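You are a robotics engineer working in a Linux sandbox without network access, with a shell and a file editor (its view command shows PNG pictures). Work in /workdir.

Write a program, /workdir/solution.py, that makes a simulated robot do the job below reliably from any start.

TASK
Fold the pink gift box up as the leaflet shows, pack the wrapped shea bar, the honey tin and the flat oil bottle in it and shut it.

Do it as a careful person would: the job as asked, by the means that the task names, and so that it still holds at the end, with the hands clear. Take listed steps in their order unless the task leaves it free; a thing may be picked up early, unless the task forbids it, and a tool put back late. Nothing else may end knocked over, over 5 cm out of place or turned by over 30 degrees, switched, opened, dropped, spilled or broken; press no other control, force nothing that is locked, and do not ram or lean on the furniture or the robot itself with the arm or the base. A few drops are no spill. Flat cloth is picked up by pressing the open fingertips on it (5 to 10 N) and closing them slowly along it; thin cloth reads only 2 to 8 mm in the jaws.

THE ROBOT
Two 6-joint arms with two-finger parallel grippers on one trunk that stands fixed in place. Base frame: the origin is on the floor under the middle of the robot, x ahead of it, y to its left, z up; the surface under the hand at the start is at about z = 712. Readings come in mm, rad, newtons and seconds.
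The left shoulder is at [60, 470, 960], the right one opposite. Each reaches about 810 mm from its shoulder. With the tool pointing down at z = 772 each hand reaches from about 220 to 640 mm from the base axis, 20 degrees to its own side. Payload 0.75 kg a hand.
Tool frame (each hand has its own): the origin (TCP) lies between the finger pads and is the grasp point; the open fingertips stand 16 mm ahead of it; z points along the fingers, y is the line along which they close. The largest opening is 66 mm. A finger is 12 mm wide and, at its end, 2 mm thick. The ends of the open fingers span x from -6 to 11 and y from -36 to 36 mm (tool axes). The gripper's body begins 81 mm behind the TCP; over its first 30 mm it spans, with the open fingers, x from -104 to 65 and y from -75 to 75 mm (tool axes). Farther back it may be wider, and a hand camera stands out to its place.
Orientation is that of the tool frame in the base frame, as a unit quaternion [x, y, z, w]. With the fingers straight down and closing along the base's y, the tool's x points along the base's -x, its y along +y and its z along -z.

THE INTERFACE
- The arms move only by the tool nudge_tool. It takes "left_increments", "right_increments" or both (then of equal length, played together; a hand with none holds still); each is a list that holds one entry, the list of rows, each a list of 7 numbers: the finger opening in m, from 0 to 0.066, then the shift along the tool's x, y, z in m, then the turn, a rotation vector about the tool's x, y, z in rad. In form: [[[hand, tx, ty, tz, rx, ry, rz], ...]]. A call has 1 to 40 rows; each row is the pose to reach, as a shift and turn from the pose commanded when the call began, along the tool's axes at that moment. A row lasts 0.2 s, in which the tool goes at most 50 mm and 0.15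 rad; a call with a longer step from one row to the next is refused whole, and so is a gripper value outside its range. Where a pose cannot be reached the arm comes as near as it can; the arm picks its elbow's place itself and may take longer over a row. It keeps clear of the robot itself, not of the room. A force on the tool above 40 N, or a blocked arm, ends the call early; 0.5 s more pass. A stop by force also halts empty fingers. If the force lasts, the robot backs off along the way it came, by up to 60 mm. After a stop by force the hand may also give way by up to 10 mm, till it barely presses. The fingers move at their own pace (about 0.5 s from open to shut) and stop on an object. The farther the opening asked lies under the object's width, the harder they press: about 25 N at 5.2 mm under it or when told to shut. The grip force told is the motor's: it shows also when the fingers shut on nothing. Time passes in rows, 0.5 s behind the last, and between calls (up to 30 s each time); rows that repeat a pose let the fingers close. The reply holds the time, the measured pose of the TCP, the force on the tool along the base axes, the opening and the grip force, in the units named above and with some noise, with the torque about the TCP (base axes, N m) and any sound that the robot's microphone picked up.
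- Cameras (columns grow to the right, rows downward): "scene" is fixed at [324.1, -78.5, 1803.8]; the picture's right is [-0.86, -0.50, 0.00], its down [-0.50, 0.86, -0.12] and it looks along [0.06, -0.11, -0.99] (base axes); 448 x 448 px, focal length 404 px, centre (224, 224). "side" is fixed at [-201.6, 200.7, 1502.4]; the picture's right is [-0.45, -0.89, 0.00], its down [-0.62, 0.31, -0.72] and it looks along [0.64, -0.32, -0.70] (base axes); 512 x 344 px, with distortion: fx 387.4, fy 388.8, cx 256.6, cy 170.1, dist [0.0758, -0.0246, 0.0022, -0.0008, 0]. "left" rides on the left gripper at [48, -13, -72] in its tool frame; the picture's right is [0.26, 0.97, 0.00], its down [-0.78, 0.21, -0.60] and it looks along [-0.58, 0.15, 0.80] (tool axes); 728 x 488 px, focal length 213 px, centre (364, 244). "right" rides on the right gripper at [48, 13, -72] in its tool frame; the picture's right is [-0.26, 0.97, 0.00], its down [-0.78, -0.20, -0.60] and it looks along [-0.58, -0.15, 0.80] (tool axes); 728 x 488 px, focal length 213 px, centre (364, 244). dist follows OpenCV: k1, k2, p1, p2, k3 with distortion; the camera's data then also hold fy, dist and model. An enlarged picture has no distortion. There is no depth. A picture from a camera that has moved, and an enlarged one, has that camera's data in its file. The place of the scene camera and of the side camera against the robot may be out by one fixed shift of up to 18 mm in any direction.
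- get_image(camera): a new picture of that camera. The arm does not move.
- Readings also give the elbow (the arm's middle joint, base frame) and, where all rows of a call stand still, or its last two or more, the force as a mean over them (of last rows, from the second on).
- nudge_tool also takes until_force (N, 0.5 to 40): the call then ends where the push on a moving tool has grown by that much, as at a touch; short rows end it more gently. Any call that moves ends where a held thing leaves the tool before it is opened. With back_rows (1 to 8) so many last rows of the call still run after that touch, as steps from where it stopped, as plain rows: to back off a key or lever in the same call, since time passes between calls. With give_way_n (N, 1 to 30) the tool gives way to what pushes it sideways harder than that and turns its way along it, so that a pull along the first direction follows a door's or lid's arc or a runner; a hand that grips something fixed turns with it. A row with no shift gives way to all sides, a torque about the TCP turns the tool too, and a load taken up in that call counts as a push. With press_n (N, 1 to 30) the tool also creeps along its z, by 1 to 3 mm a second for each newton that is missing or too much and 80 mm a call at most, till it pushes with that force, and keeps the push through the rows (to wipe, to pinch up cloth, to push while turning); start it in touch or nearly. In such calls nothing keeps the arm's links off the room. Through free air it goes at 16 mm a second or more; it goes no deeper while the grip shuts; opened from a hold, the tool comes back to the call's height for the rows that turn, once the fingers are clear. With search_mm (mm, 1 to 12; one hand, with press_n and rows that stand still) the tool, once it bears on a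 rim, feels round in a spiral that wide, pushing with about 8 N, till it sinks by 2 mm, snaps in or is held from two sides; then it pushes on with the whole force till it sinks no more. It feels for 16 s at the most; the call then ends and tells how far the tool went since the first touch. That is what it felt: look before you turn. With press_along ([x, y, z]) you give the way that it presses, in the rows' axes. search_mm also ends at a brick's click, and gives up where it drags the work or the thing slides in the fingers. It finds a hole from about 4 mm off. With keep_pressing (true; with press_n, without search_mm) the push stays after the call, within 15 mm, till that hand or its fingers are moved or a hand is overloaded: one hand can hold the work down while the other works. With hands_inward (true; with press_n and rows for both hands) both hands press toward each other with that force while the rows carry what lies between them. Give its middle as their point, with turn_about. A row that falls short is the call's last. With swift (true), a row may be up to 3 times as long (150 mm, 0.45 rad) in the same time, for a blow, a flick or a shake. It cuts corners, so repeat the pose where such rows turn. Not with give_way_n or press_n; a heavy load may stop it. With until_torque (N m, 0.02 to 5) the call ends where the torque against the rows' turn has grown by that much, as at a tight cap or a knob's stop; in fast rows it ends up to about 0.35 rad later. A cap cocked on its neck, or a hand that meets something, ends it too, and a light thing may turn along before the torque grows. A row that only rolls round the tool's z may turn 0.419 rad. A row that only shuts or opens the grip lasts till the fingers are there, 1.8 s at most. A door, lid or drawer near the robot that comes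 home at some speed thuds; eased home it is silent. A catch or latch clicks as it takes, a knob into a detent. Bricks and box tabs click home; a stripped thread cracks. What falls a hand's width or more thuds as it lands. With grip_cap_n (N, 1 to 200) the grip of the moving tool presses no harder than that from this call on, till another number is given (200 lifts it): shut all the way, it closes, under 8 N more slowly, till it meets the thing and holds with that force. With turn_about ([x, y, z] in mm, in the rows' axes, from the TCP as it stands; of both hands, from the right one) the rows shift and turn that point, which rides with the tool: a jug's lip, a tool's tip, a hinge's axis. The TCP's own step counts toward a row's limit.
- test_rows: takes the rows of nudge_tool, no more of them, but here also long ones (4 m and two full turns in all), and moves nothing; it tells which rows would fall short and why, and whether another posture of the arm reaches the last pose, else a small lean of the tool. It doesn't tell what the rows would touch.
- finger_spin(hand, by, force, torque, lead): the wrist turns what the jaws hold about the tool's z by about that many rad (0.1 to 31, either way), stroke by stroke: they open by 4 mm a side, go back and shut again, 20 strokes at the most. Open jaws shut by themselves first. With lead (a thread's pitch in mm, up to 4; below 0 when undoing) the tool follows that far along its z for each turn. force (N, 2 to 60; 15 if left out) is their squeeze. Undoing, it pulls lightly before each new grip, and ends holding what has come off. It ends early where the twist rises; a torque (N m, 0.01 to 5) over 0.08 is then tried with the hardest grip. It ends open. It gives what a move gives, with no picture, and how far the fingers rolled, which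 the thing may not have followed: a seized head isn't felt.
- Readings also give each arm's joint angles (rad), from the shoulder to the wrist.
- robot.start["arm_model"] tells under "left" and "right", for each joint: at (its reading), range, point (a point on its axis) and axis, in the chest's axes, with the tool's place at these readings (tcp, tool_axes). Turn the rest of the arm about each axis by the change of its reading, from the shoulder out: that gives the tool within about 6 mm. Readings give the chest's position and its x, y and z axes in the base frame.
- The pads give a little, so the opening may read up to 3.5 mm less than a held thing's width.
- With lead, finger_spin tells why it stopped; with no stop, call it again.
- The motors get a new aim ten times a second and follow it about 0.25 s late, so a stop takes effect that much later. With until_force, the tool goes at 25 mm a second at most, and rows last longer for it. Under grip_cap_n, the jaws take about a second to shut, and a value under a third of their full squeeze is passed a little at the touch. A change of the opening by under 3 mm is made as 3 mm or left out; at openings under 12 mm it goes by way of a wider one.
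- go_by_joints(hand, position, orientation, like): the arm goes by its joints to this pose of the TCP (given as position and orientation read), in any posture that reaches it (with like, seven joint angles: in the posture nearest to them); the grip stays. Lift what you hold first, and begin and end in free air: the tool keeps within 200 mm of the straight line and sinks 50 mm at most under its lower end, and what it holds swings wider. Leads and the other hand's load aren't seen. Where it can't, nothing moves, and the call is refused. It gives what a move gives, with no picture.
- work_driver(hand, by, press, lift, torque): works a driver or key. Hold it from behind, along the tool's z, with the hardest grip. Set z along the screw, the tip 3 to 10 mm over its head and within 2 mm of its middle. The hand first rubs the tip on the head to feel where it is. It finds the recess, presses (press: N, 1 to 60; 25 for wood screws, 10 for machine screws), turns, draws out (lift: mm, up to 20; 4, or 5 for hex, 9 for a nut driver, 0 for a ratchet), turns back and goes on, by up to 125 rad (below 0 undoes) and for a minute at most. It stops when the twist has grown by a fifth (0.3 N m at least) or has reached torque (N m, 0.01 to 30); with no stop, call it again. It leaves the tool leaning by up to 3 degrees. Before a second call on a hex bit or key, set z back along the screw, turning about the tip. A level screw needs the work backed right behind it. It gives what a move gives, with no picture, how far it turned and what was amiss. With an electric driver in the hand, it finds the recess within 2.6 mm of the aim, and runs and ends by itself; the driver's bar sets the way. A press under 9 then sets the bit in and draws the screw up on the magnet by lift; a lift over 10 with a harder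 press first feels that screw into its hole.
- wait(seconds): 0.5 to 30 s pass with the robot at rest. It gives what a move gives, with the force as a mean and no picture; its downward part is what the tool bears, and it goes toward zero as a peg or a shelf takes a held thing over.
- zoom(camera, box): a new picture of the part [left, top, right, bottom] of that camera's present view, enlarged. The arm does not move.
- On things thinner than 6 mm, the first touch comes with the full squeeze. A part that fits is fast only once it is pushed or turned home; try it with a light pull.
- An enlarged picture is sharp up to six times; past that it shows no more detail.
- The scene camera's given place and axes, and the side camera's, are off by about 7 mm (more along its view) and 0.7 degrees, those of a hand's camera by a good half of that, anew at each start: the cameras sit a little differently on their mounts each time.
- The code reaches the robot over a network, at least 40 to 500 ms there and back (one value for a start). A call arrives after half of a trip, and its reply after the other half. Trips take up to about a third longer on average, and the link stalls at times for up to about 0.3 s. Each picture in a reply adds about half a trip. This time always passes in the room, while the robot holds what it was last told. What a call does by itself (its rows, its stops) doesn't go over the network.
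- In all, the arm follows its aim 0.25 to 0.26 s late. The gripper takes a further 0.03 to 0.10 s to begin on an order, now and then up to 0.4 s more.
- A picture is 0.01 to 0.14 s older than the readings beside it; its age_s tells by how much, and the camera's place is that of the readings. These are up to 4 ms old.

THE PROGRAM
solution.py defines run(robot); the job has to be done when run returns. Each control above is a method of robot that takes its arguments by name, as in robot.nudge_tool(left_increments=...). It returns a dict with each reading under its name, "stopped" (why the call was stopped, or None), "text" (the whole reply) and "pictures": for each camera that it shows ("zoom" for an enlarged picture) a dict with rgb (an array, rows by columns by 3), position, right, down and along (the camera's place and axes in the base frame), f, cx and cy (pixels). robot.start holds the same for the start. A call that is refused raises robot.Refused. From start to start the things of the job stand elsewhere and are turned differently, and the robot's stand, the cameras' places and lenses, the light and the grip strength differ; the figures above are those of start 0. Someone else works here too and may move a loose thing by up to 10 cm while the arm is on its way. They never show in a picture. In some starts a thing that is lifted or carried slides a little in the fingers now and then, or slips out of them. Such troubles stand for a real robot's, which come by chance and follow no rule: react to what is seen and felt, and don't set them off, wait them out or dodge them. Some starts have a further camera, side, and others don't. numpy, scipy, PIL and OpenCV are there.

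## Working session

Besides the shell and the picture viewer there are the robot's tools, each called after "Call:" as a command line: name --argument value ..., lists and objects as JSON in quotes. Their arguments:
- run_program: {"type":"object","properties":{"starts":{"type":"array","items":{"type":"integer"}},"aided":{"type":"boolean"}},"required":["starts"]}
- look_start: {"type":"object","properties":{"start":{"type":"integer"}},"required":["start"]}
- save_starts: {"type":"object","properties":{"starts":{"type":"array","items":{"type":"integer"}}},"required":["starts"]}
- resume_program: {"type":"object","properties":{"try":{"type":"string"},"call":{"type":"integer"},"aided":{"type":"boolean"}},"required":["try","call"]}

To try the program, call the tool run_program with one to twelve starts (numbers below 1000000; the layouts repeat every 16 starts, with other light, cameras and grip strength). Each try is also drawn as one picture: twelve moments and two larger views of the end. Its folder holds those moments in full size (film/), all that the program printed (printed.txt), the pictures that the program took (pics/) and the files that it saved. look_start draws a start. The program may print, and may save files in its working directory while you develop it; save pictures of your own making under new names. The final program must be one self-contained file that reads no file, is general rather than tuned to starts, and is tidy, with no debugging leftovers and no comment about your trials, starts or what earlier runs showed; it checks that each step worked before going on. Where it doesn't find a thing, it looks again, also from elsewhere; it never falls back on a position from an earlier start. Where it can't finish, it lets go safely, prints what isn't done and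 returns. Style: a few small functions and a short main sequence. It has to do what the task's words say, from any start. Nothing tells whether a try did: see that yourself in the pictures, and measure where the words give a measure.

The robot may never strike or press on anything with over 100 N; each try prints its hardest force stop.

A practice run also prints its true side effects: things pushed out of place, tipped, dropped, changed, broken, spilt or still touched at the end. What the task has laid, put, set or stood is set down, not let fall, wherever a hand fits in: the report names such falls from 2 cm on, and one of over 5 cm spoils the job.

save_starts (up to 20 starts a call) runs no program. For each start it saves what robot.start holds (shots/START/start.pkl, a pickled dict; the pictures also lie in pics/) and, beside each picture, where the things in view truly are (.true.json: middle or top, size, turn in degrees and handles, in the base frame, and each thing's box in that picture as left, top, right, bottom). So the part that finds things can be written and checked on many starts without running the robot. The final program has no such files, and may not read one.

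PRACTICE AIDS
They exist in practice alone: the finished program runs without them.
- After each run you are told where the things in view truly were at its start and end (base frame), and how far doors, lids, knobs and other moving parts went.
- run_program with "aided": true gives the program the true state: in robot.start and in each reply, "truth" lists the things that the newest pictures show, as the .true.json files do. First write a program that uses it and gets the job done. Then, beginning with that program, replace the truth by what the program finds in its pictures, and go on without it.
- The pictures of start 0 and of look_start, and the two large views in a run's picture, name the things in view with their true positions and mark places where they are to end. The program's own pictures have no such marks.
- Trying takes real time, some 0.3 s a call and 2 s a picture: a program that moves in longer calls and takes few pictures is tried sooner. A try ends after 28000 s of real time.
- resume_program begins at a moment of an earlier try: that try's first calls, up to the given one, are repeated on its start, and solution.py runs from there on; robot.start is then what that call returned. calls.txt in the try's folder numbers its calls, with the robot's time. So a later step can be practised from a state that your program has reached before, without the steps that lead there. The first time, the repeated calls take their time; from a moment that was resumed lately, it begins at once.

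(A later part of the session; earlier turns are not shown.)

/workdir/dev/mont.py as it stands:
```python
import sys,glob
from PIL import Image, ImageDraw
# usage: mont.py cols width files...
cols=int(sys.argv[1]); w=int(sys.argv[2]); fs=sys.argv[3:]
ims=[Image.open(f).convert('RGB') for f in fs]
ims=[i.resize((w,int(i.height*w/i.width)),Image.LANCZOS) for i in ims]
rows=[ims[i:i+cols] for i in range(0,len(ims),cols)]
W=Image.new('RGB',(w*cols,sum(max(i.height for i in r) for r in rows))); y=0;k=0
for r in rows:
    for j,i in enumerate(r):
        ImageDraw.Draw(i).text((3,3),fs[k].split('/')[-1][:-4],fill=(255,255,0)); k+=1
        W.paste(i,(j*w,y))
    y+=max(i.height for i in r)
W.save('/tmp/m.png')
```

```bash
cd /workdir; cat dev/more1.py dev/more2.py; cat dev/harness.py; cat dev/b.sh dev/l.sh
```

```text
TABLE = 712.0
FLIP = spin(UP, 180)


class Box:
    """Where the box lies: its frame has x to its right, y to its back and its origin under the base's middle."""

    def __init__(self, x, y, yaw):
        self.origin, self.yaw, self.R = np.array([x, y, TABLE]), yaw, spin(UP, yaw)

    def at(self, x, y, z=0.0):
        return self.origin + self.R @ [x, y, z]

    def way(self, x, y, z=0.0):
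        return self.R @ unit([x, y, z])


def rolled(path, roll):
    return [(tip, R @ roll, grip) for tip, R, grip in path]


def best_roll(arm, path):
    """Of the two rolls that give the same grip, the one that leaves the joints more room."""
    return max((np.eye(3), FLIP), key=lambda roll: arm.room(rolled(path, roll)))


def pinch_pose(anchor, out, R, tilt, width, grip):
    """One fingertip on the anchor, the other that far outward, the hand tilted inward."""
    swing = spin(np.cross(out, UP), tilt)
    return anchor + swing @ out * width / 2 + 2 * np.sin(np.radians(max(tilt, 0))) * UP, swing @ R, grip


def touch(rig, arm, pose):
    """Lowers the hand onto what lies at that pose; returns how much higher it was met."""
    tip, R, grip = pose
    rig.move(arm, tip + 7 * UP, R, grip, speed=15)
    arm.push = -3 * UP
    rig.move(arm, tip, speed=4, hold=1)
    return arm.pose()[0][2] - tip[2]


def stroke(rig, arm, crease, out, length, angle, first=-2.0, squeeze=11, press=24, top=30, overfold=None):
    """Pins the card behind a crease with one fingertip and lifts the flap's edge with the other by tilting the hand."""
    reach, rise = length * np.cos(np.radians(angle)), length * np.sin(np.radians(angle))
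    inset = min(64 - reach, 34)
    anchor = crease - inset * out + 3 * UP
    R = axes(-UP, out)
    while True:
        sweep = [pinch_pose(anchor, out, R, tilt, 66, 66) for tilt in (-5, 5, 15, top)]
        roll = best_roll(arm, sweep)
        if arm.room(rolled(sweep, roll)) > 0.03 or top < 16:
            break
        top -= 2
    R = R @ roll
    landing = anchor + 4 * out + 2.2 * UP
    rig.travel(arm, *pinch_pose(landing + (15 + rise) * UP, out, R, -4.5, 66, 66))
    anchor = anchor + touch(rig, arm, pinch_pose(landing, out, R, -4.5, 66, 66)) * UP
    arm.push = 0 * UP
    rig.move(arm, *pinch_pose(anchor + 2.2 * UP - 3 * out, out, R, -4.5, 66, 66), speed=4)
    arm.push = -press * UP
    anchor = anchor - out
    width = inset + reach
    rig.play({arm: [pinch_pose(anchor - 2 * out, out, R, first, 66, 66)] * 2})
    path = [pinch_pose(anchor, out, R, first, width - 2, width - 10)] * 2
    for tilt in np.linspace(4, top, 5):
        lead = np.arcsin(min(0.7, (rise + inset * np.sin(np.radians(tilt))) / length))
        width = length * np.cos(lead) + inset * np.cos(np.radians(tilt)) - 2
        path.append(pinch_pose(anchor, out, R, tilt, width, width - 10))
    rig.play({arm: path}, grip_cap_n=squeeze)
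    if overfold:
        last = inset * np.sin(np.radians(overfold)) / np.sin(np.radians(overfold - top)) + 4
        rig.play({arm: [pinch_pose(anchor, out, R, top, w, w - 2) for w in np.linspace(width - 8, last, 8)]})
        rig.call("wait", seconds=3)
    width = arm.width
    arm.push = -3 * UP
    rig.play({arm: [pinch_pose(anchor, out, R, top, w, w) for w in np.linspace(width + 3, 66, 2 + int((66 - width) / 8))]})
    arm.push = 0 * UP
    rig.move(arm, arm.aim[0] - 30 * arm.aim[1][:, 2] + 10 * UP)


def azimuth(v):
    return np.degrees(np.arctan2(v[1], v[0]))


def pin(rig, arm, point, towards, least=0, force=15, grip=66):
    """Presses the open fingertips on the card, the wrist leaning out of the other hand's way."""
    poses = [lean(azimuth(towards), tilt, roll) for tilt in range(least, 46, 5) for roll in (180, 0)]
    R = next((R for R in poses if arm.room([(point + 40 * UP, R, 66), (point, R, 66)]) > 0.06), None)
    rig.travel(arm, point + 25 * UP, R, grip, over=TABLE + 110)
    rise = touch(rig, arm, (point, R, grip))
    arm.push = -force * UP
    rig.move(arm, point + rise * UP, hold=1)


def withdraw(rig, arm, height=110, grip=None):
    arm.push = 0 * UP
    rig.move(arm, arm.aim[0] - 25 * arm.aim[1][:, 2], grip=grip, speed=12)
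    rig.move(arm, np.r_[arm.aim[0][:2], TABLE + height])


def swing_panel(rig, arm, pose, point, axis, degrees, back):
    """Takes a panel by its faces, turns it about its crease, waits and eases it back to where it will rest."""
    arc = [swung(pose, point, axis, a, 0) for a in np.linspace(0, degrees, int(abs(degrees) / 7) + 2)]
    roll = best_roll(arm, arc)
    pose, arc = (pose[0], pose[1] @ roll, pose[2]), rolled(arc, roll)
    rig.travel(arm, pose[0] - 35 * pose[1][:, 2], pose[1], pose[2], over=TABLE + 100)
    rig.move(arm, pose[0], speed=12, hold=1)
    rig.play({arm: arc[:1] * 3}, grip_cap_n=20)
    rig.play({arm: arc})
    rig.call("wait", seconds=3)
    rig.play({arm: arc[:-int(back / 7) - 2:-1]})
    rig.move(arm, grip=18, hold=2)
    withdraw(rig, arm)


def carry(rig, arm, box, goal, x):
    """Slides the blank to another place by one of its standing sides."""
    poses = [(b.at(x, 0, 33), axes(-UP, b.way(1, 0)), 0) for b in (box, goal)]
    path = poses[:1] + arm.line(*poses[1], speed=15, start=poses[0])
    path = rolled(path, best_roll(arm, path))
    rig.travel(arm, path[0][0] + 35 * UP, path[0][1], 44, over=TABLE + 90)
    rig.move(arm, path[0][0], speed=12, hold=1)
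    rig.play({arm: path[:1] * 3}, grip_cap_n=20)
    rig.play({arm: path + path[-1:]})
    rig.move(arm, grip=34, hold=2)
    withdraw(rig, arm)


def fold_ear(rig, arm, box, sx, sy, degrees=132):
    side = spin(box.way(0, sx), 4)
    foot = box.at(86.5 * sx, 68 * sy, 1.5)
    pose = (foot + side @ box.R @ [0, 33 * sy, 31], side @ axes(-UP, box.way(1, 0)), 40)
    swing_panel(rig, arm, pose, foot, side @ UP * sx * sy, degrees, 48)


def finger_pose(point, out, R, tilt, width, grip):
    """The inner fingertip on a point, the hand tilted inward."""
    swing = spin(np.cross(out, UP), tilt)
    return point + swing @ out * width / 2, swing @ R, grip


def along(degrees):
    return np.array([np.cos(np.radians(degrees)), np.sin(np.radians(degrees))])


def roll_path(box, lifted, r=32, wall=82, x=0):
    """Path of a fingertip that raises the front wall and rolls the inner wall over it and down."""
    out, foot = box.way(0, -1), box.at(x, -71.7, 1.5)
    R = axes(-UP, out)
    path = []
    stages = [(0, lifted, -30, 0), (24, lifted + 16, -30, 0), (55, lifted + 22, -28, 0), (wall, min(lifted + 32, 88), -8, 0),
              (wall, 98, 0, 16), (wall, 135, 0, 12), (88, 178, 0, 3)]
    for i, (stage, steps) in enumerate(zip(zip(stages, stages[1:]), (5, 5, 6, 6, 6, 8))):
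        for wall, bend, tilt, gap in np.linspace(*stage, steps, endpoint=False):
            facing = wall + bend
            u, z = 48.1 * along(wall) + 6.9 * along(wall + bend * (0.2 + bend / 600)) + 46 * along(facing) \
                + 2.5 * along(facing - 90) - (46 - r) * along(max(facing, 113 + tilt))
            width = 0 if i < 3 else (gap - u) * min(1, gap / 16 if i == 3 else 1)
            path.append(finger_pose(foot + u * out + max(z, 2) * UP, out, R, tilt, width, width))
    return path


def crease(rig, arm, foot, out, target, inset=42, top=30, first=0, press=20):
    """Pins the card with one fingertip and bends a standing flap far over with the other."""
    anchor = foot - inset * out + 3 * UP
    R = axes(-UP, out)
    while True:
        sweep = [pinch_pose(anchor, out, R, tilt, 66, 66) for tilt in (first, 15, top)]
        roll = best_roll(arm, sweep)
        if arm.room(rolled(sweep, roll)) > 0.03 or top < 16:
            break
        top -= 2
    R = R @ roll
    rig.travel(arm, *pinch_pose(anchor + 60 * UP, out, R, first, 66, 66))
    anchor = anchor + touch(rig, arm, pinch_pose(anchor, out, R, first, 66, 66)) * UP
    arm.push = -press * UP
    last = inset * np.sin(np.radians(target)) / np.sin(np.radians(target - top))
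    path = [pinch_pose(anchor, out, R, tilt, 66, 66) for tilt in np.linspace(first, top, 7)]
    path += [pinch_pose(anchor, out, R, top, w, w) for w in np.linspace(60, last, 10)]
    rig.play({arm: path + path[-1:] * 2}, grip_cap_n=25)
    rig.call("wait", seconds=1)
    arm.push = 0 * UP
    rig.play({arm: [pinch_pose(anchor + (3 + (w - last) / 10) * UP, out, R, top, w, w) for w in np.linspace(last, 66, 8)]})
    rig.move(arm, arm.aim[0] - 30 * arm.aim[1][:, 2] + 25 * UP)


def follow(rig, arm, path, most=25, **options):
    """Follows a path against a springy load, pushing the harder the farther the fingertips trail."""
    for first in range(0, len(path), 2):
        stopped = rig.play({arm: path[first:first + 2]}, **options)
        if stopped:
            return stopped
        J = arm.effect(arm.q, arm.aim[0])[:3, :6]
        arm.push = arm.push + 0.8 * np.linalg.solve(J / STIFFNESS @ J.T + 0.3 * np.eye(3), arm.aim[0] - arm.pose()[0])
        arm.push = arm.push * min(1, most / max(np.linalg.norm(arm.push), 1))


def fold_over(rig, arm, foot, out, length, angle, target, tilt=0):
    """Pushes a raised flap far over with the pad and tip of the outer finger."""
    R = spin(np.cross(out, UP), tilt) @ axes(-UP, out)
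    across = R[:, 1]
    path = []
    for a in np.r_[angle - 10, np.arange(angle, target, 8), target, target, target, target]:
        u, z = (length - 12) * along(a) + 1.5 * along(a - 90) + 12 * along(a) @ [1, 0] * (a < 90) * np.array([1, 0])
        path.append((foot + u * out + z * UP - 33 * across, R, 66))
    path = rolled(path, best_roll(arm, path))
    rig.travel(arm, path[0][0] + 30 * UP + 5 * out, path[0][1], 66, over=TABLE + 90)
    follow(rig, arm, path)
    arm.push = 0 * UP
    rig.play({arm: path[-5:len(path) // 3:-1]})
    withdraw(rig, arm, 90)


HAND = np.array([(0, y, -96, 24) for y in (-55, -20, 20, 55)] + [(0, y, -50, 22) for y in (-25, 25)]
                + [(-45, 0, -105, 30), (-78, 0, -105, 34), (46, 0, -85, 27), (0, 0, -140, 40), (0, 0, -190, 40)])


def gap(path, other):
    """The least distance between two hands anywhere on their paths."""
    a, b = (np.vstack([tip + (HAND[:, :3] - TIP) @ R.T for tip, R, _ in poses]) for poses in (path, other))
    reach = np.tile(HAND[:, 3], len(path))[:, None] + np.tile(HAND[:, 3], len(other))
    return (np.linalg.norm(a[:, None] - b, axis=2) - reach).min()


def aside(arm, point, other, towards, tilts=(0, 15, 25, 35), rolls=(0, 90, 180, 270)):
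    """The lean of a hand at a point that keeps it best inside its reach and clear of the other hand's path."""
    def merit(R):
        poses = [(point + 40 * UP, R, 0), (point, R, 0)]
        return min(arm.room(poses) * 200, gap(poses, other))
    return max((lean(towards + turn, tilt, roll) for turn in (0, -20, 20, -40, 40) for tilt in tilts for roll in rolls), key=merit)

# ---------------------------------------------------------------- development harness
import builtins,pickle,glob,copy
np.set_printoptions(precision=1, suppress=True, linewidth=220)
_LOG=open('log.txt','w')
def print(*a,**k): builtins.print(*a,**k,file=_LOG,flush=True)
SHORT={'left side':'LS','right side':'RS','left front ear':'LFE','right front ear':'RFE','left back ear':'LBE','right back ear':'RBE','front wall':'FW','wall top':'WT','inner wall':'IW','back wall':'BW','lid':'LID','lid flap':'FLAP','left lid wing':'LW','right lid wing':'RW'}
class DevRig(Rig):
    def __init__(s,robot):
        s.n=0; s.states={}; s.truth=robot.start.get('truth'); s.cams={k:{a:b for a,b in c.items() if a!='rgb'}|{'shape':c['rgb'].shape} for k,c in robot.start['pictures'].items()}; s.clock=0; s.seen={}
        Rig.__init__(s,robot); s.note()
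    def call(s,tool,**k):
        r=Rig.call(s,tool,**k); s.n+=1
        if 'truth' in r: s.truth=r['truth']; s.note()
        s.clock=r.get('clock',s.clock)
        m=[l for l in r['text'].split('\n') if not re.match('clock|left_|right_|chest |(left|right) joints allow|[0-9.]+ times|taken|stopped in|stops so far|$',l)]
        if m: print('   TEXT',m)
        if tool!='nudge_tool': s.save()
        return r
    def note(s):
        s.now={x['name']:x for x in s.truth or []}; s.seen.update(s.now)
    def save(s):
        d={k:v for k,v in s.__dict__.items() if k not in('robot','states')}
        d['arms']=None; d['left']=s.left.__dict__; d['right']=s.right.__dict__
        if 'box' in d and hasattr(d['box'],'__dict__'): d['box']=d['box'].__dict__
        with open('states.pkl','ab') as f: pickle.dump(d,f)
    def tr(s,full=True):
        d=s.seen; b=d.get('pink gift box'); cur={}
        if b: cur['box']='(%d %d %d y%d t%d)'%(*b['centre'],b['yaw'],b['tilt'])
        cur.update({v:'%s=%d'%(v,round(d['pink gift box '+k]['now'])) for k,v in SHORT.items() if 'pink gift box '+k in d})
        last=s.__dict__.get('last',{}); s.last=cur
        return ' '.join(v for k,v in cur.items() if (full and not v.endswith('=0')) or (not full and last.get(k)!=v))
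    def after(s,paths,r):
        for a in paths:
            p,R=a.pose(); b=s.seen.get('pink gift box')
            loc=(p-[*b['centre'][:2],712])@spin(UP,b['yaw']) if b else p
            e=(p-a.aim[0])@spin(UP,b['yaw']) if b else p-a.aim[0]
            print(s.n,a.name[0].upper(),'%.0fs'%s.clock,loc,'e',e,'t%.1f/%.1f'%tuple(np.degrees(np.arcsin([R[2,1],a.aim[1][2,1]]))),'F',np.round(a.force).astype(int),'w',a.width,'%.0fN'%a.squeeze,s.tr(False),(r['stopped'] or '')[:90])
        s.save()
    def look(s,cam,pt,half):
        c=s.cams[cam]; d=np.array(pt,float)-c['position']; z=d@c['along']; u=c['cx']+c['f']*(d@c['right'])/z; v=c['cy']+c['f']*(d@c['down'])/z
        H,W=c['shape'][:2]; hv=half*H/W; u=np.clip(u,half,W-half); v=np.clip(v,hv,H-hv)
        r=s.call('zoom',camera=cam,box=[int(u-half),int(v-hv),int(u+half),int(v+hv)]); print(s.n,'look',cam,s.tr()); return r['pictures']['zoom']
    def B(s,x,y,z=0):
        b=s.seen['pink gift box']; return np.array([*b['centre'][:2],712.])+spin(UP,b['yaw'])@[x,y,z]
    def frame(s):
        b=s.seen['pink gift box']; o=np.array([*b['centre'][:2],712.]); M=spin(UP,b['yaw'])
        return (lambda x,y,z=0:o+M@[x,y,z]),M[:,0],M[:,1]
    def ang(s,k): return s.seen['pink gift box '+{v:n for n,v in SHORT.items()}[k]]['now']
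def resume(robot,run,call):
    f=open('/workdir/runs/%s/states.pkl'%run,'rb')
    while True:
        d=pickle.load(f)
        if d['n']==call: break
    g=DevRig.__new__(DevRig); g.__dict__.update(d); g.robot=robot
    for h in('left','right'):
        a=Arm.__new__(Arm); a.sure=False; a.__dict__.update(d[h]); setattr(g,h,a); a.range=Arm(h,pickle.load(open('/workdir/shots/15/start.pkl','rb'))).range
    if isinstance(d.get('box'),dict): g.box=Box.__new__(Box); g.box.__dict__.update(d['box'])
    g.arms=(g.left,g.right); g.save(); return g
def known15(g):
    for a,x in((g.left,[0.63,0.01,-0.34,-3.23,1.98,-1.86,4.74,-2.04,-5.14,-0.09,0.2,0.09,3.97,-4.29,2.1,0.04,0.51,-0.06]),(g.right,[0.13,-0.37,-0.15,0.32,-0.71,-0.64,0.31,0.99,2.5,0.1,-0.03,-0.03,-0.54,-3.56,2.64,0.14,0.73,0.01])):
        a.error=np.r_[np.radians(x[:6]),x[12:15],np.radians(x[15:18]),x[6:9],np.radians(x[9:12])]; a.aim=(*a.pose(),66.)
def tbox(g):
    b=g.seen['pink gift box']; return Box(*b['centre'][:2],b['yaw'])
#!/bin/sh
# build solution.py from the library, the harness and an experiment on stdin
cd /workdir; cat dev/core.py $(ls dev/more*.py 2>/dev/null) dev/harness.py - > solution.py; python3 -m py_compile solution.py
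#!/bin/sh
# log of the newest try
d=$(ls -td /workdir/runs/*/ | head -1); echo $d; tail -n ${1:-60} $d/log.txt | cut -c1-${2:-190}
```

```bash
cd /workdir; for n in 037 042 044 045 046 047 054 055; do echo "=== $n"; sed -n '/^def run/,$p' runs/${n}_start15/solution.py; done; cat dev/off2.py; cat dev/lay.py
```

```text
=== 037
def run(robot):
    g=resume(robot,'036_start15',121)
    L,R=g.left,g.right
    b=tbox(g); crease(g,R,b.at(-86.5,0),b.way(-1,0),165)
    b=tbox(g); crease(g,R,b.at(86.5,0),b.way(1,0),165)
    park(g,L)
    carry(g,R,tbox(g),Box(355,-15,180),-86.5)
    g.look('scene',tbox(g).at(0,0),60); b=tbox(g)
    pin(g,R,b.at(0,190,3),b.way(0,1))
    for sx in(1,-1):
        print('== ear',sx); fold_ear(g,L,tbox(g),sx,-1,148)
    withdraw(g,R); park(g,R)
    pin(g,L,tbox(g).at(0,-150,3),b.way(0,-1),least=15)
    for sx in(1,-1):
        print('== ear',sx); fold_ear(g,R,tbox(g),sx,1,148)
    withdraw(g,L); park(g,R)
    g.look('side',tbox(g).at(0,0),90)
    a=0
    for i in range(6):
        b=tbox(g); print('== stroke',a)
        stroke(g,L,b.at(0,-124),b.way(0,-1),48.5,a,overfold=100 if a>24 else None)
        a=g.ang('IW')+g.ang('WT')
        if a>45: break
    g.look('side',tbox(g).at(0,0),90)
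=== 042
def run(robot):
    g=resume(robot,'037_start15',225)
    L,R=g.left,g.right
    withdraw(g,L); park(g,L)
    pin(g,R,tbox(g).at(0,35,3),tbox(g).way(0,1),least=35,grip=12)
    b=tbox(g); a=g.ang('IW')+g.ang('WT')
    path=roll_path(b,a,x=-45); path=rolled(path,best_roll(L,path)); print('room',L.room(path),'gap',gap(path,[R.aim]))
    t,M,_=path[0]
    g.travel(L,t+b.way(0,-1)*20+10*UP,M,0,over=TABLE+90)
    g.move(L,t+b.way(0,-1)*10,speed=10)
    g.move(L,t,speed=6)
    g.play({L:path[:8]},grip_cap_n=200)
    follow(g,L,path[8:-4])
    L.push=-8*UP
    end=(b.at(-45,-68.3,18),M@np.eye(3),0); end=(end[0],path[-1][1],0)
    g.play({L:[end]*4})
    g.look('side',b.at(0,0),70)
    withdraw(g,R,90); b=tbox(g)
    top=b.at(58,-66.5,53); M=aside(R,top,[L.aim],-120,tilts=(15,25)); print('gap',gap([(top,M,0)],[L.aim]),R.room([(top,M,0)]),M)
    g.travel(R,top+15*UP,M,0,over=TABLE+90)
    g.move(R,top,speed=5,hold=1)
    for f in(10,18,24,29,33):
        R.push=-f*UP; g.move(R,top-f/10*UP,hold=2)
    g.look('side',b.at(0,0),70)
=== 044
def run(robot):
    g=resume(robot,'042_start15',253)
    L,R=g.left,g.right
    b=tbox(g)
    top=b.at(68,-64,54)
    for r in(90,270): M=lean(180,20,r); print(r,'gap',gap([(top,M,0)],[L.aim]),R.room([(top,M,0)]),M[:,0])
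    M=max((lean(180,20,r) for r in(90,270)),key=lambda M:M[1,0])
    g.move(R,b.at(68,0,80),M,0); g.move(R,top+12*UP)
    g.move(R,top,speed=5,hold=1)
    for f in(10,18,24,29,33):
        R.push=-f*UP; g.move(R,top-f/10*UP,hold=2)
    g.look('side',b.at(0,0),70)
=== 045
def run(robot):
    g=resume(robot,'044_start15',262)
    L,R=g.left,g.right
    for i in range(6):
        r=g.call('wait',seconds=2); print(R.force,g.tr())
    R.push=0*UP; g.move(R,R.aim[0]+20*UP)
    L.push=0*UP; g.move(L,grip=30,hold=2)
    withdraw(g,L,90)
    g.look('side',tbox(g).at(0,0),70)
=== 046
def run(robot):
    g=resume(robot,'045_start15',273)
    L,R=g.left,g.right
    R.rest_here(); g.move(R,R.aim[0]+60*UP); g.resync(R)
    g.travel(R,np.array([330,-280,830.]),lean(-90,0,90),66)
    b=tbox(g)
    pin(g,L,b.at(0,0,3),b.way(0,-1),least=15)
    for sx in (1,-1):
        k='RW' if sx>0 else 'LW'
        b=tbox(g); stroke(g,R,b.at(82.2*sx,200),b.way(sx,0),39.3,0,overfold=110 if sx<0 else None)
        print('==',g.tr())
        if g.ang(k)<40:
            b=tbox(g); stroke(g,R,b.at(82.2*sx,200),b.way(sx,0),39.3,g.ang(k),overfold=110)
            print('==',g.tr())
    b=tbox(g); stroke(g,R,b.at(0,252.4),b.way(0,1),42,0)
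    print('==',g.tr())
    b=tbox(g); stroke(g,R,b.at(0,252.4),b.way(0,1),42,g.ang('FLAP'),overfold=110)
    print('==',g.tr())
    g.look('side',tbox(g).at(0,150),90)
=== 047
def run(robot):
    g=resume(robot,'046_start15',337)
    L,R=g.left,g.right
    b=tbox(g); stroke(g,R,b.at(-82.2,200),b.way(-1,0),39.3,g.ang('LW'),overfold=110)
    print('==',g.tr())
    for sx in (-1,1):
        b=tbox(g); crease(g,R,b.at(82.2*sx,200),b.way(sx,0),154,inset=38)
        print('==',g.tr())
    b=tbox(g); crease(g,R,b.at(0,252.4),b.way(0,1),154,inset=38)
    print('==',g.tr())
    g.look('side',tbox(g).at(0,150),90)
=== 054
def run(robot):
    g=resume(robot,'049_start15',376)
    L,R=g.left,g.right
    b=tbox(g)
    def wing(sx,wall,lid,grip=0): return lid_point(b,wall,lid,70,-18,82.5*sx),spin(b.way(1,0),wall+lid-40)@axes(-UP,b.way(1,0)),grip
    c=[]
    for sx in (1,-1):
        for k,roll in enumerate((np.eye(3),FLIP)):
            path=rolled([wing(sx,*s) for s in through([(0,0),(15,4),(35,4),(56,4)],4)],roll)
            print(sx,k,'%.2f %.0f'%(R.room(path),gap(path,[L.aim]))); c.append((min(R.room(path)*300,gap(path,[L.aim])),len(c),path))
    path=max(c)[2]; print(max(c)[:2])
    g.travel(R,path[0][0]-35*path[0][1][:,2],path[0][1],30,over=TABLE+100)
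    g.move(R,path[0][0],speed=12,hold=1)
    g.play({R:path[:1]*3},grip_cap_n=20)
    g.play({R:path+path[-1:]*3})
    g.play({R:path[:4:-1]})
    g.move(R,grip=20,hold=2)
    withdraw(g,R,200)
    g.look('side',tbox(g).at(0,80,50),100)
    withdraw(g,L,90)
    b=tbox(g); out=b.way(0,-1)
    M=spin(np.cross(out,UP),-42)@axes(-UP,out)
    def vee(y,z,w): return b.at(0,y,z)+M[:,1]*w/2,M,w
    roll=best_roll(L,[vee(-65,52,14)])
    p,M1,w=rolled([vee(-65,52,15)],roll)[0]
    g.travel(L,p+25*UP,M1,w); touch(g,L,(p,M1,w)); L.push=-10*UP; g.move(L,hold=1)
    be=g.ang('BW')+g.ang('LID')
    def push(wall,lid,r,off,t): return lid_point(b,wall,lid,r,off),lean(azimuth(b.way(0,1)),t,180),66
    path=[push(*s) for s in through([(6,0,160,6,50),(6,0,113,6,50),(45,10,112,6,50),(70,28,108,5,42),(88,50,100,4,35)],4)]
    g.travel(R,*path[0],over=TABLE+180)
    for i in range(0,len(path),3):
        if g.play({R:path[i:i+3]}) or np.linalg.norm(R.pose()[0]-R.aim[0])>14: break
    print('==',g.tr())
    for s in ((90,58),(90,63),(90,68),(90,72),(90,76),(90,80)):
        if np.linalg.norm(R.pose()[0]-R.aim[0])>10 or g.move(R,*push(*s,97,4,35),speed=6): break
    g.look('side',tbox(g).at(0,0,50),60)
    print('==',g.tr())
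=== 055
def run(robot):
    g=resume(robot,'054_start15',399)
    L,R=g.left,g.right
    b=tbox(g)
    def push(wall,lid,r,off,t): return lid_point(b,wall,lid,r,off),lean(azimuth(b.way(0,1)),t,180),66
    def tuck(lid,flap,d=26):
        y,z=133*along(90+lid)+d*along(90+lid+flap)+3*along(lid+flap)
        return b.at(0,71.6+y,49.6+z),L.aim[1],0
    L.push=0*UP
    g.play({L:L.line(b.at(0,-84,62),speed=8)})
    g.play({L:L.line(b.at(0,-84,80),grip=0,speed=8)})
    g.move(R,*push(90,65,97,4,35),speed=6)
    for f in (90,100,110): g.move(L,*tuck(65,f),speed=5,hold=1)
    g.look('side',tbox(g).at(0,0,50),60)
    for l,f in((68,109),(71,107),(74,105),(76,103)):
        g.play({L:[tuck(l,f)]*2,R:[push(90,l+1,97,4,35)]*2})
    g.look('side',tbox(g).at(0,0,50),60)
    g.move(L,b.at(0,-100,66),speed=10)
    for l in (80,84,88,91,94):
        g.move(R,*push(90,l,97,4,35),speed=6,hold=1)
    g.call('wait',seconds=2)
    g.look('side',tbox(g).at(0,0,50),60)
    withdraw(g,R,150)
    g.call('wait',seconds=5)
    g.look('side',tbox(g).at(0,0,50),60)
    print('==',g.tr())
import sys,os,pickle,glob
exec(''.join(open(f).read() for f in sorted(glob.glob('/workdir/src/*.py'))))
np.set_printoptions(precision=1, suppress=True, linewidth=220)
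def overlay(T,v,scale=1):
    im=v.rgb.copy(); px,n,J,sc=T.outline(v); m,f=v.edges(px,n,3)
    im=cv2.resize(im,None,fx=scale,fy=scale)
    for p,ok in zip(px,f): cv2.circle(im,tuple((p*scale).astype(int).tolist()),1,(0,255,0) if ok else (0,0,255),-1)
    return im
import json,glob,numpy as np,cv2,sys
sys.path.insert(0,'dev')
from pnp import OUT
def things(s):
    d={}
    for f in glob.glob(f'/workdir/shots/{s}/pics/*.true.json'):
        for t in json.load(open(f))['things']: d[t['name']]=t
    return d
def rot(a): a=np.radians(a); return np.array([[np.cos(a),-np.sin(a)],[np.sin(a),np.cos(a)]])
if __name__=='__main__':
    tiles=[]
    for s in range(16):
        im=np.full((230,350,3),255,np.uint8); k=.3
        P=lambda p:np.round(np.c_[(480-np.array(p)[:,1])*k,(760-np.array(p)[:,0])*k]).astype(np.int32)
        cv2.polylines(im,[P([(180,480),(180,-700)])],0,(0,0,0)); cv2.polylines(im,[P([(0,0),(760,0)])],0,(200,200,200))
        for y in(470,-470): cv2.circle(im,tuple(P([(60,y)])[0].tolist()),int(598*k),(200,200,200))
        for n,t in things(s).items():
            if n=='pink gift box': cv2.fillPoly(im,[P(OUT@rot(t['yaw']).T+t['centre'][:2])],(220,180,255))
            elif 'size' in t and 'centre' in t:
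                c=np.array([(1,1),(1,-1),(-1,-1),(-1,1)])*np.array(t['size'][:2])/2
                col={'wrapped shea bar':(0,160,220),'honey tin':(0,220,220),'flat oil bottle':(0,140,0)}.get(n)
                q=P(c@rot(t.get('yaw',0)).T+t['centre'][:2])
                cv2.fillPoly(im,[q],col) if col else cv2.polylines(im,[q],1,(200,80,0))
        cv2.polylines(im,[P(OUT@rot(float(sys.argv[3])).T+[float(sys.argv[1]),float(sys.argv[2])])],1,(0,0,200))
        cv2.putText(im,str(s),(5,20),0,.6,(0,0,0),2); im[-1]=0; im[:,-1]=0; tiles.append(im)
    cv2.imwrite('/tmp/m.png',np.vstack([np.hstack(tiles[i:i+4]) for i in range(0,16,4)]))
```

```bash
cd /workdir; ls pics start0/pics runs | head -120; python3 dev/lay.py 372 -38 180
```

```text
pics:

runs:
002_start0
003_start15
004_start15
005_start15
005_start3
006_start15
006_start3
007_start15
008_start15
009_start15
010_start15
011_start15
012_start15
013_start15
014_start15
015_start15
016_start15
017_start15
018_start15
019_start15
020_start15
021_start15
022_start15
023_start15
024_start15
025_start15
026_start15
027_start15
028_start15
029_start15
030_start15
031_start15
032_start15
033_start15
034_start15
035_start15
036_start15
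037_start15
038_start15
039_start15
040_start15
041_start15
042_start15
043_start15
044_start15
045_start15
046_start15
047_start15
048_start15
049_start15
050_start15
051_start15
052_start15
053_start15
054_start15
055_start15
056_start0
056_start1
056_start11
056_start12
056_start13
056_start2
056_start4
056_start6
056_start8
056_start9

start0/pics:
000_left.json
000_left.png
000_right.json
000_right.png
000_scene.json
000_scene.png
000_side.json
000_side.png
```

View /workdir/start0/pics/000_scene.png

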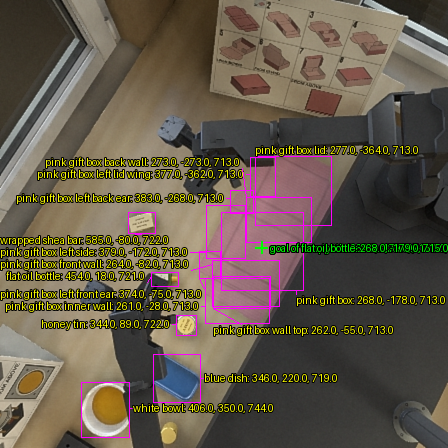

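View /tmp/m.png

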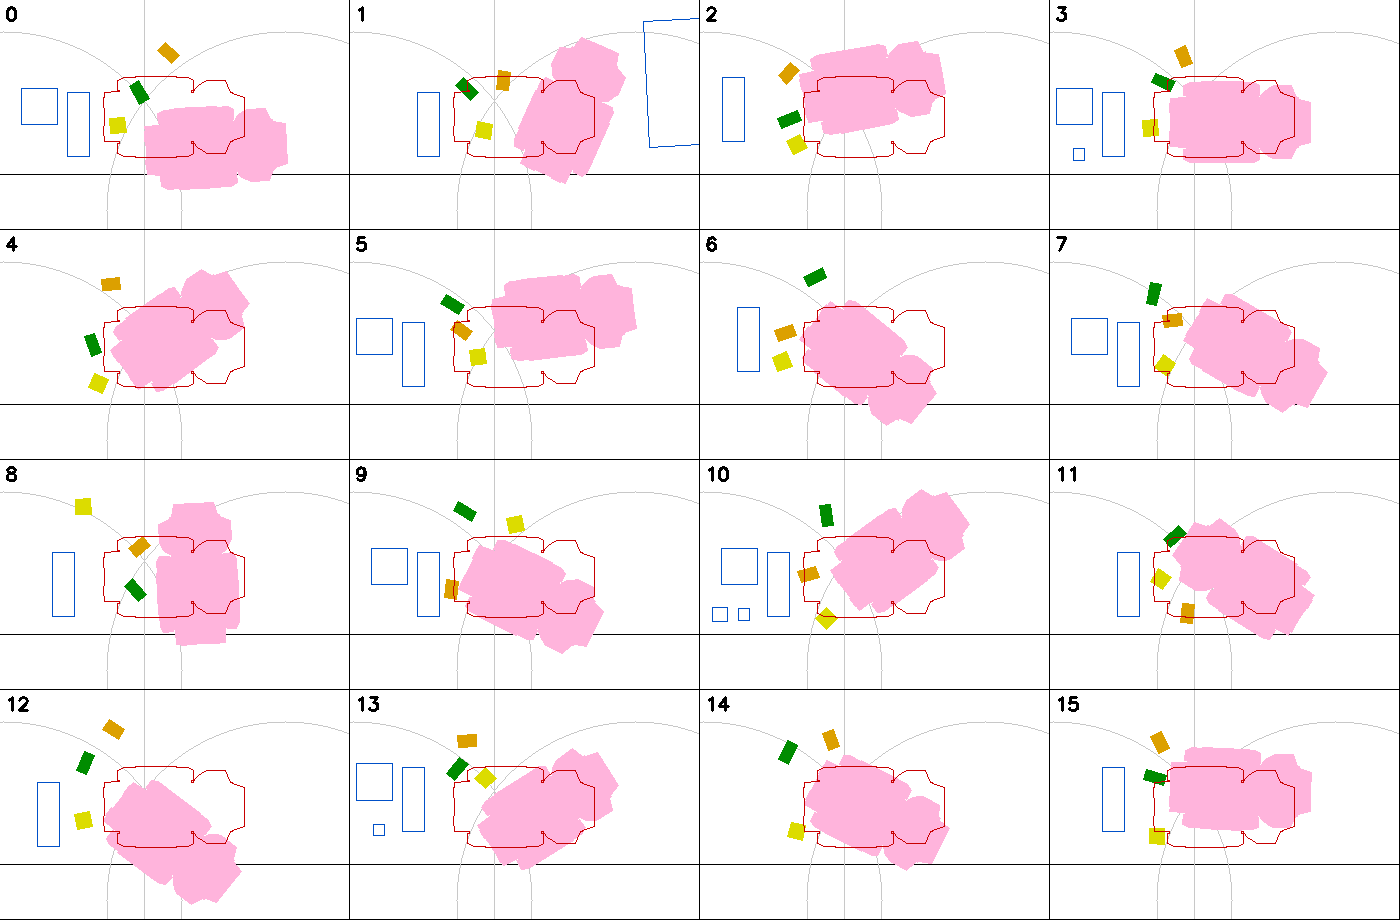

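```bash
cd /workdir; ls runs/002_start0 runs/002_start0/pics runs/055_start15; cat runs/055_start15/printed.txt | head -30
```

```text
runs/002_start0:
calls.txt
film
film.png
pics
printed.txt
solution.py

runs/002_start0/pics:
000_left.json
000_left.png
000_right.json
000_right.png
000_scene.json
000_scene.png
000_side.json
000_side.png
001_zoom.json
001_zoom.png
002_zoom.json
002_zoom.png
003_zoom.json
003_zoom.png
004_zoom.json
004_zoom.png
005_zoom.json
005_zoom.png
006_zoom.json
006_zoom.png
007_zoom.json
007_zoom.png
008_zoom.json
008_zoom.png

runs/055_start15:
calls.txt
film
film.png
log.txt
pics
printed.txt
solution.py
states.pkl
```

```bash
cd /workdir; python3 dev/mont.py 3 520 runs/002_start0/pics/00[1-6]_zoom.png
```

```text
(no output)
```

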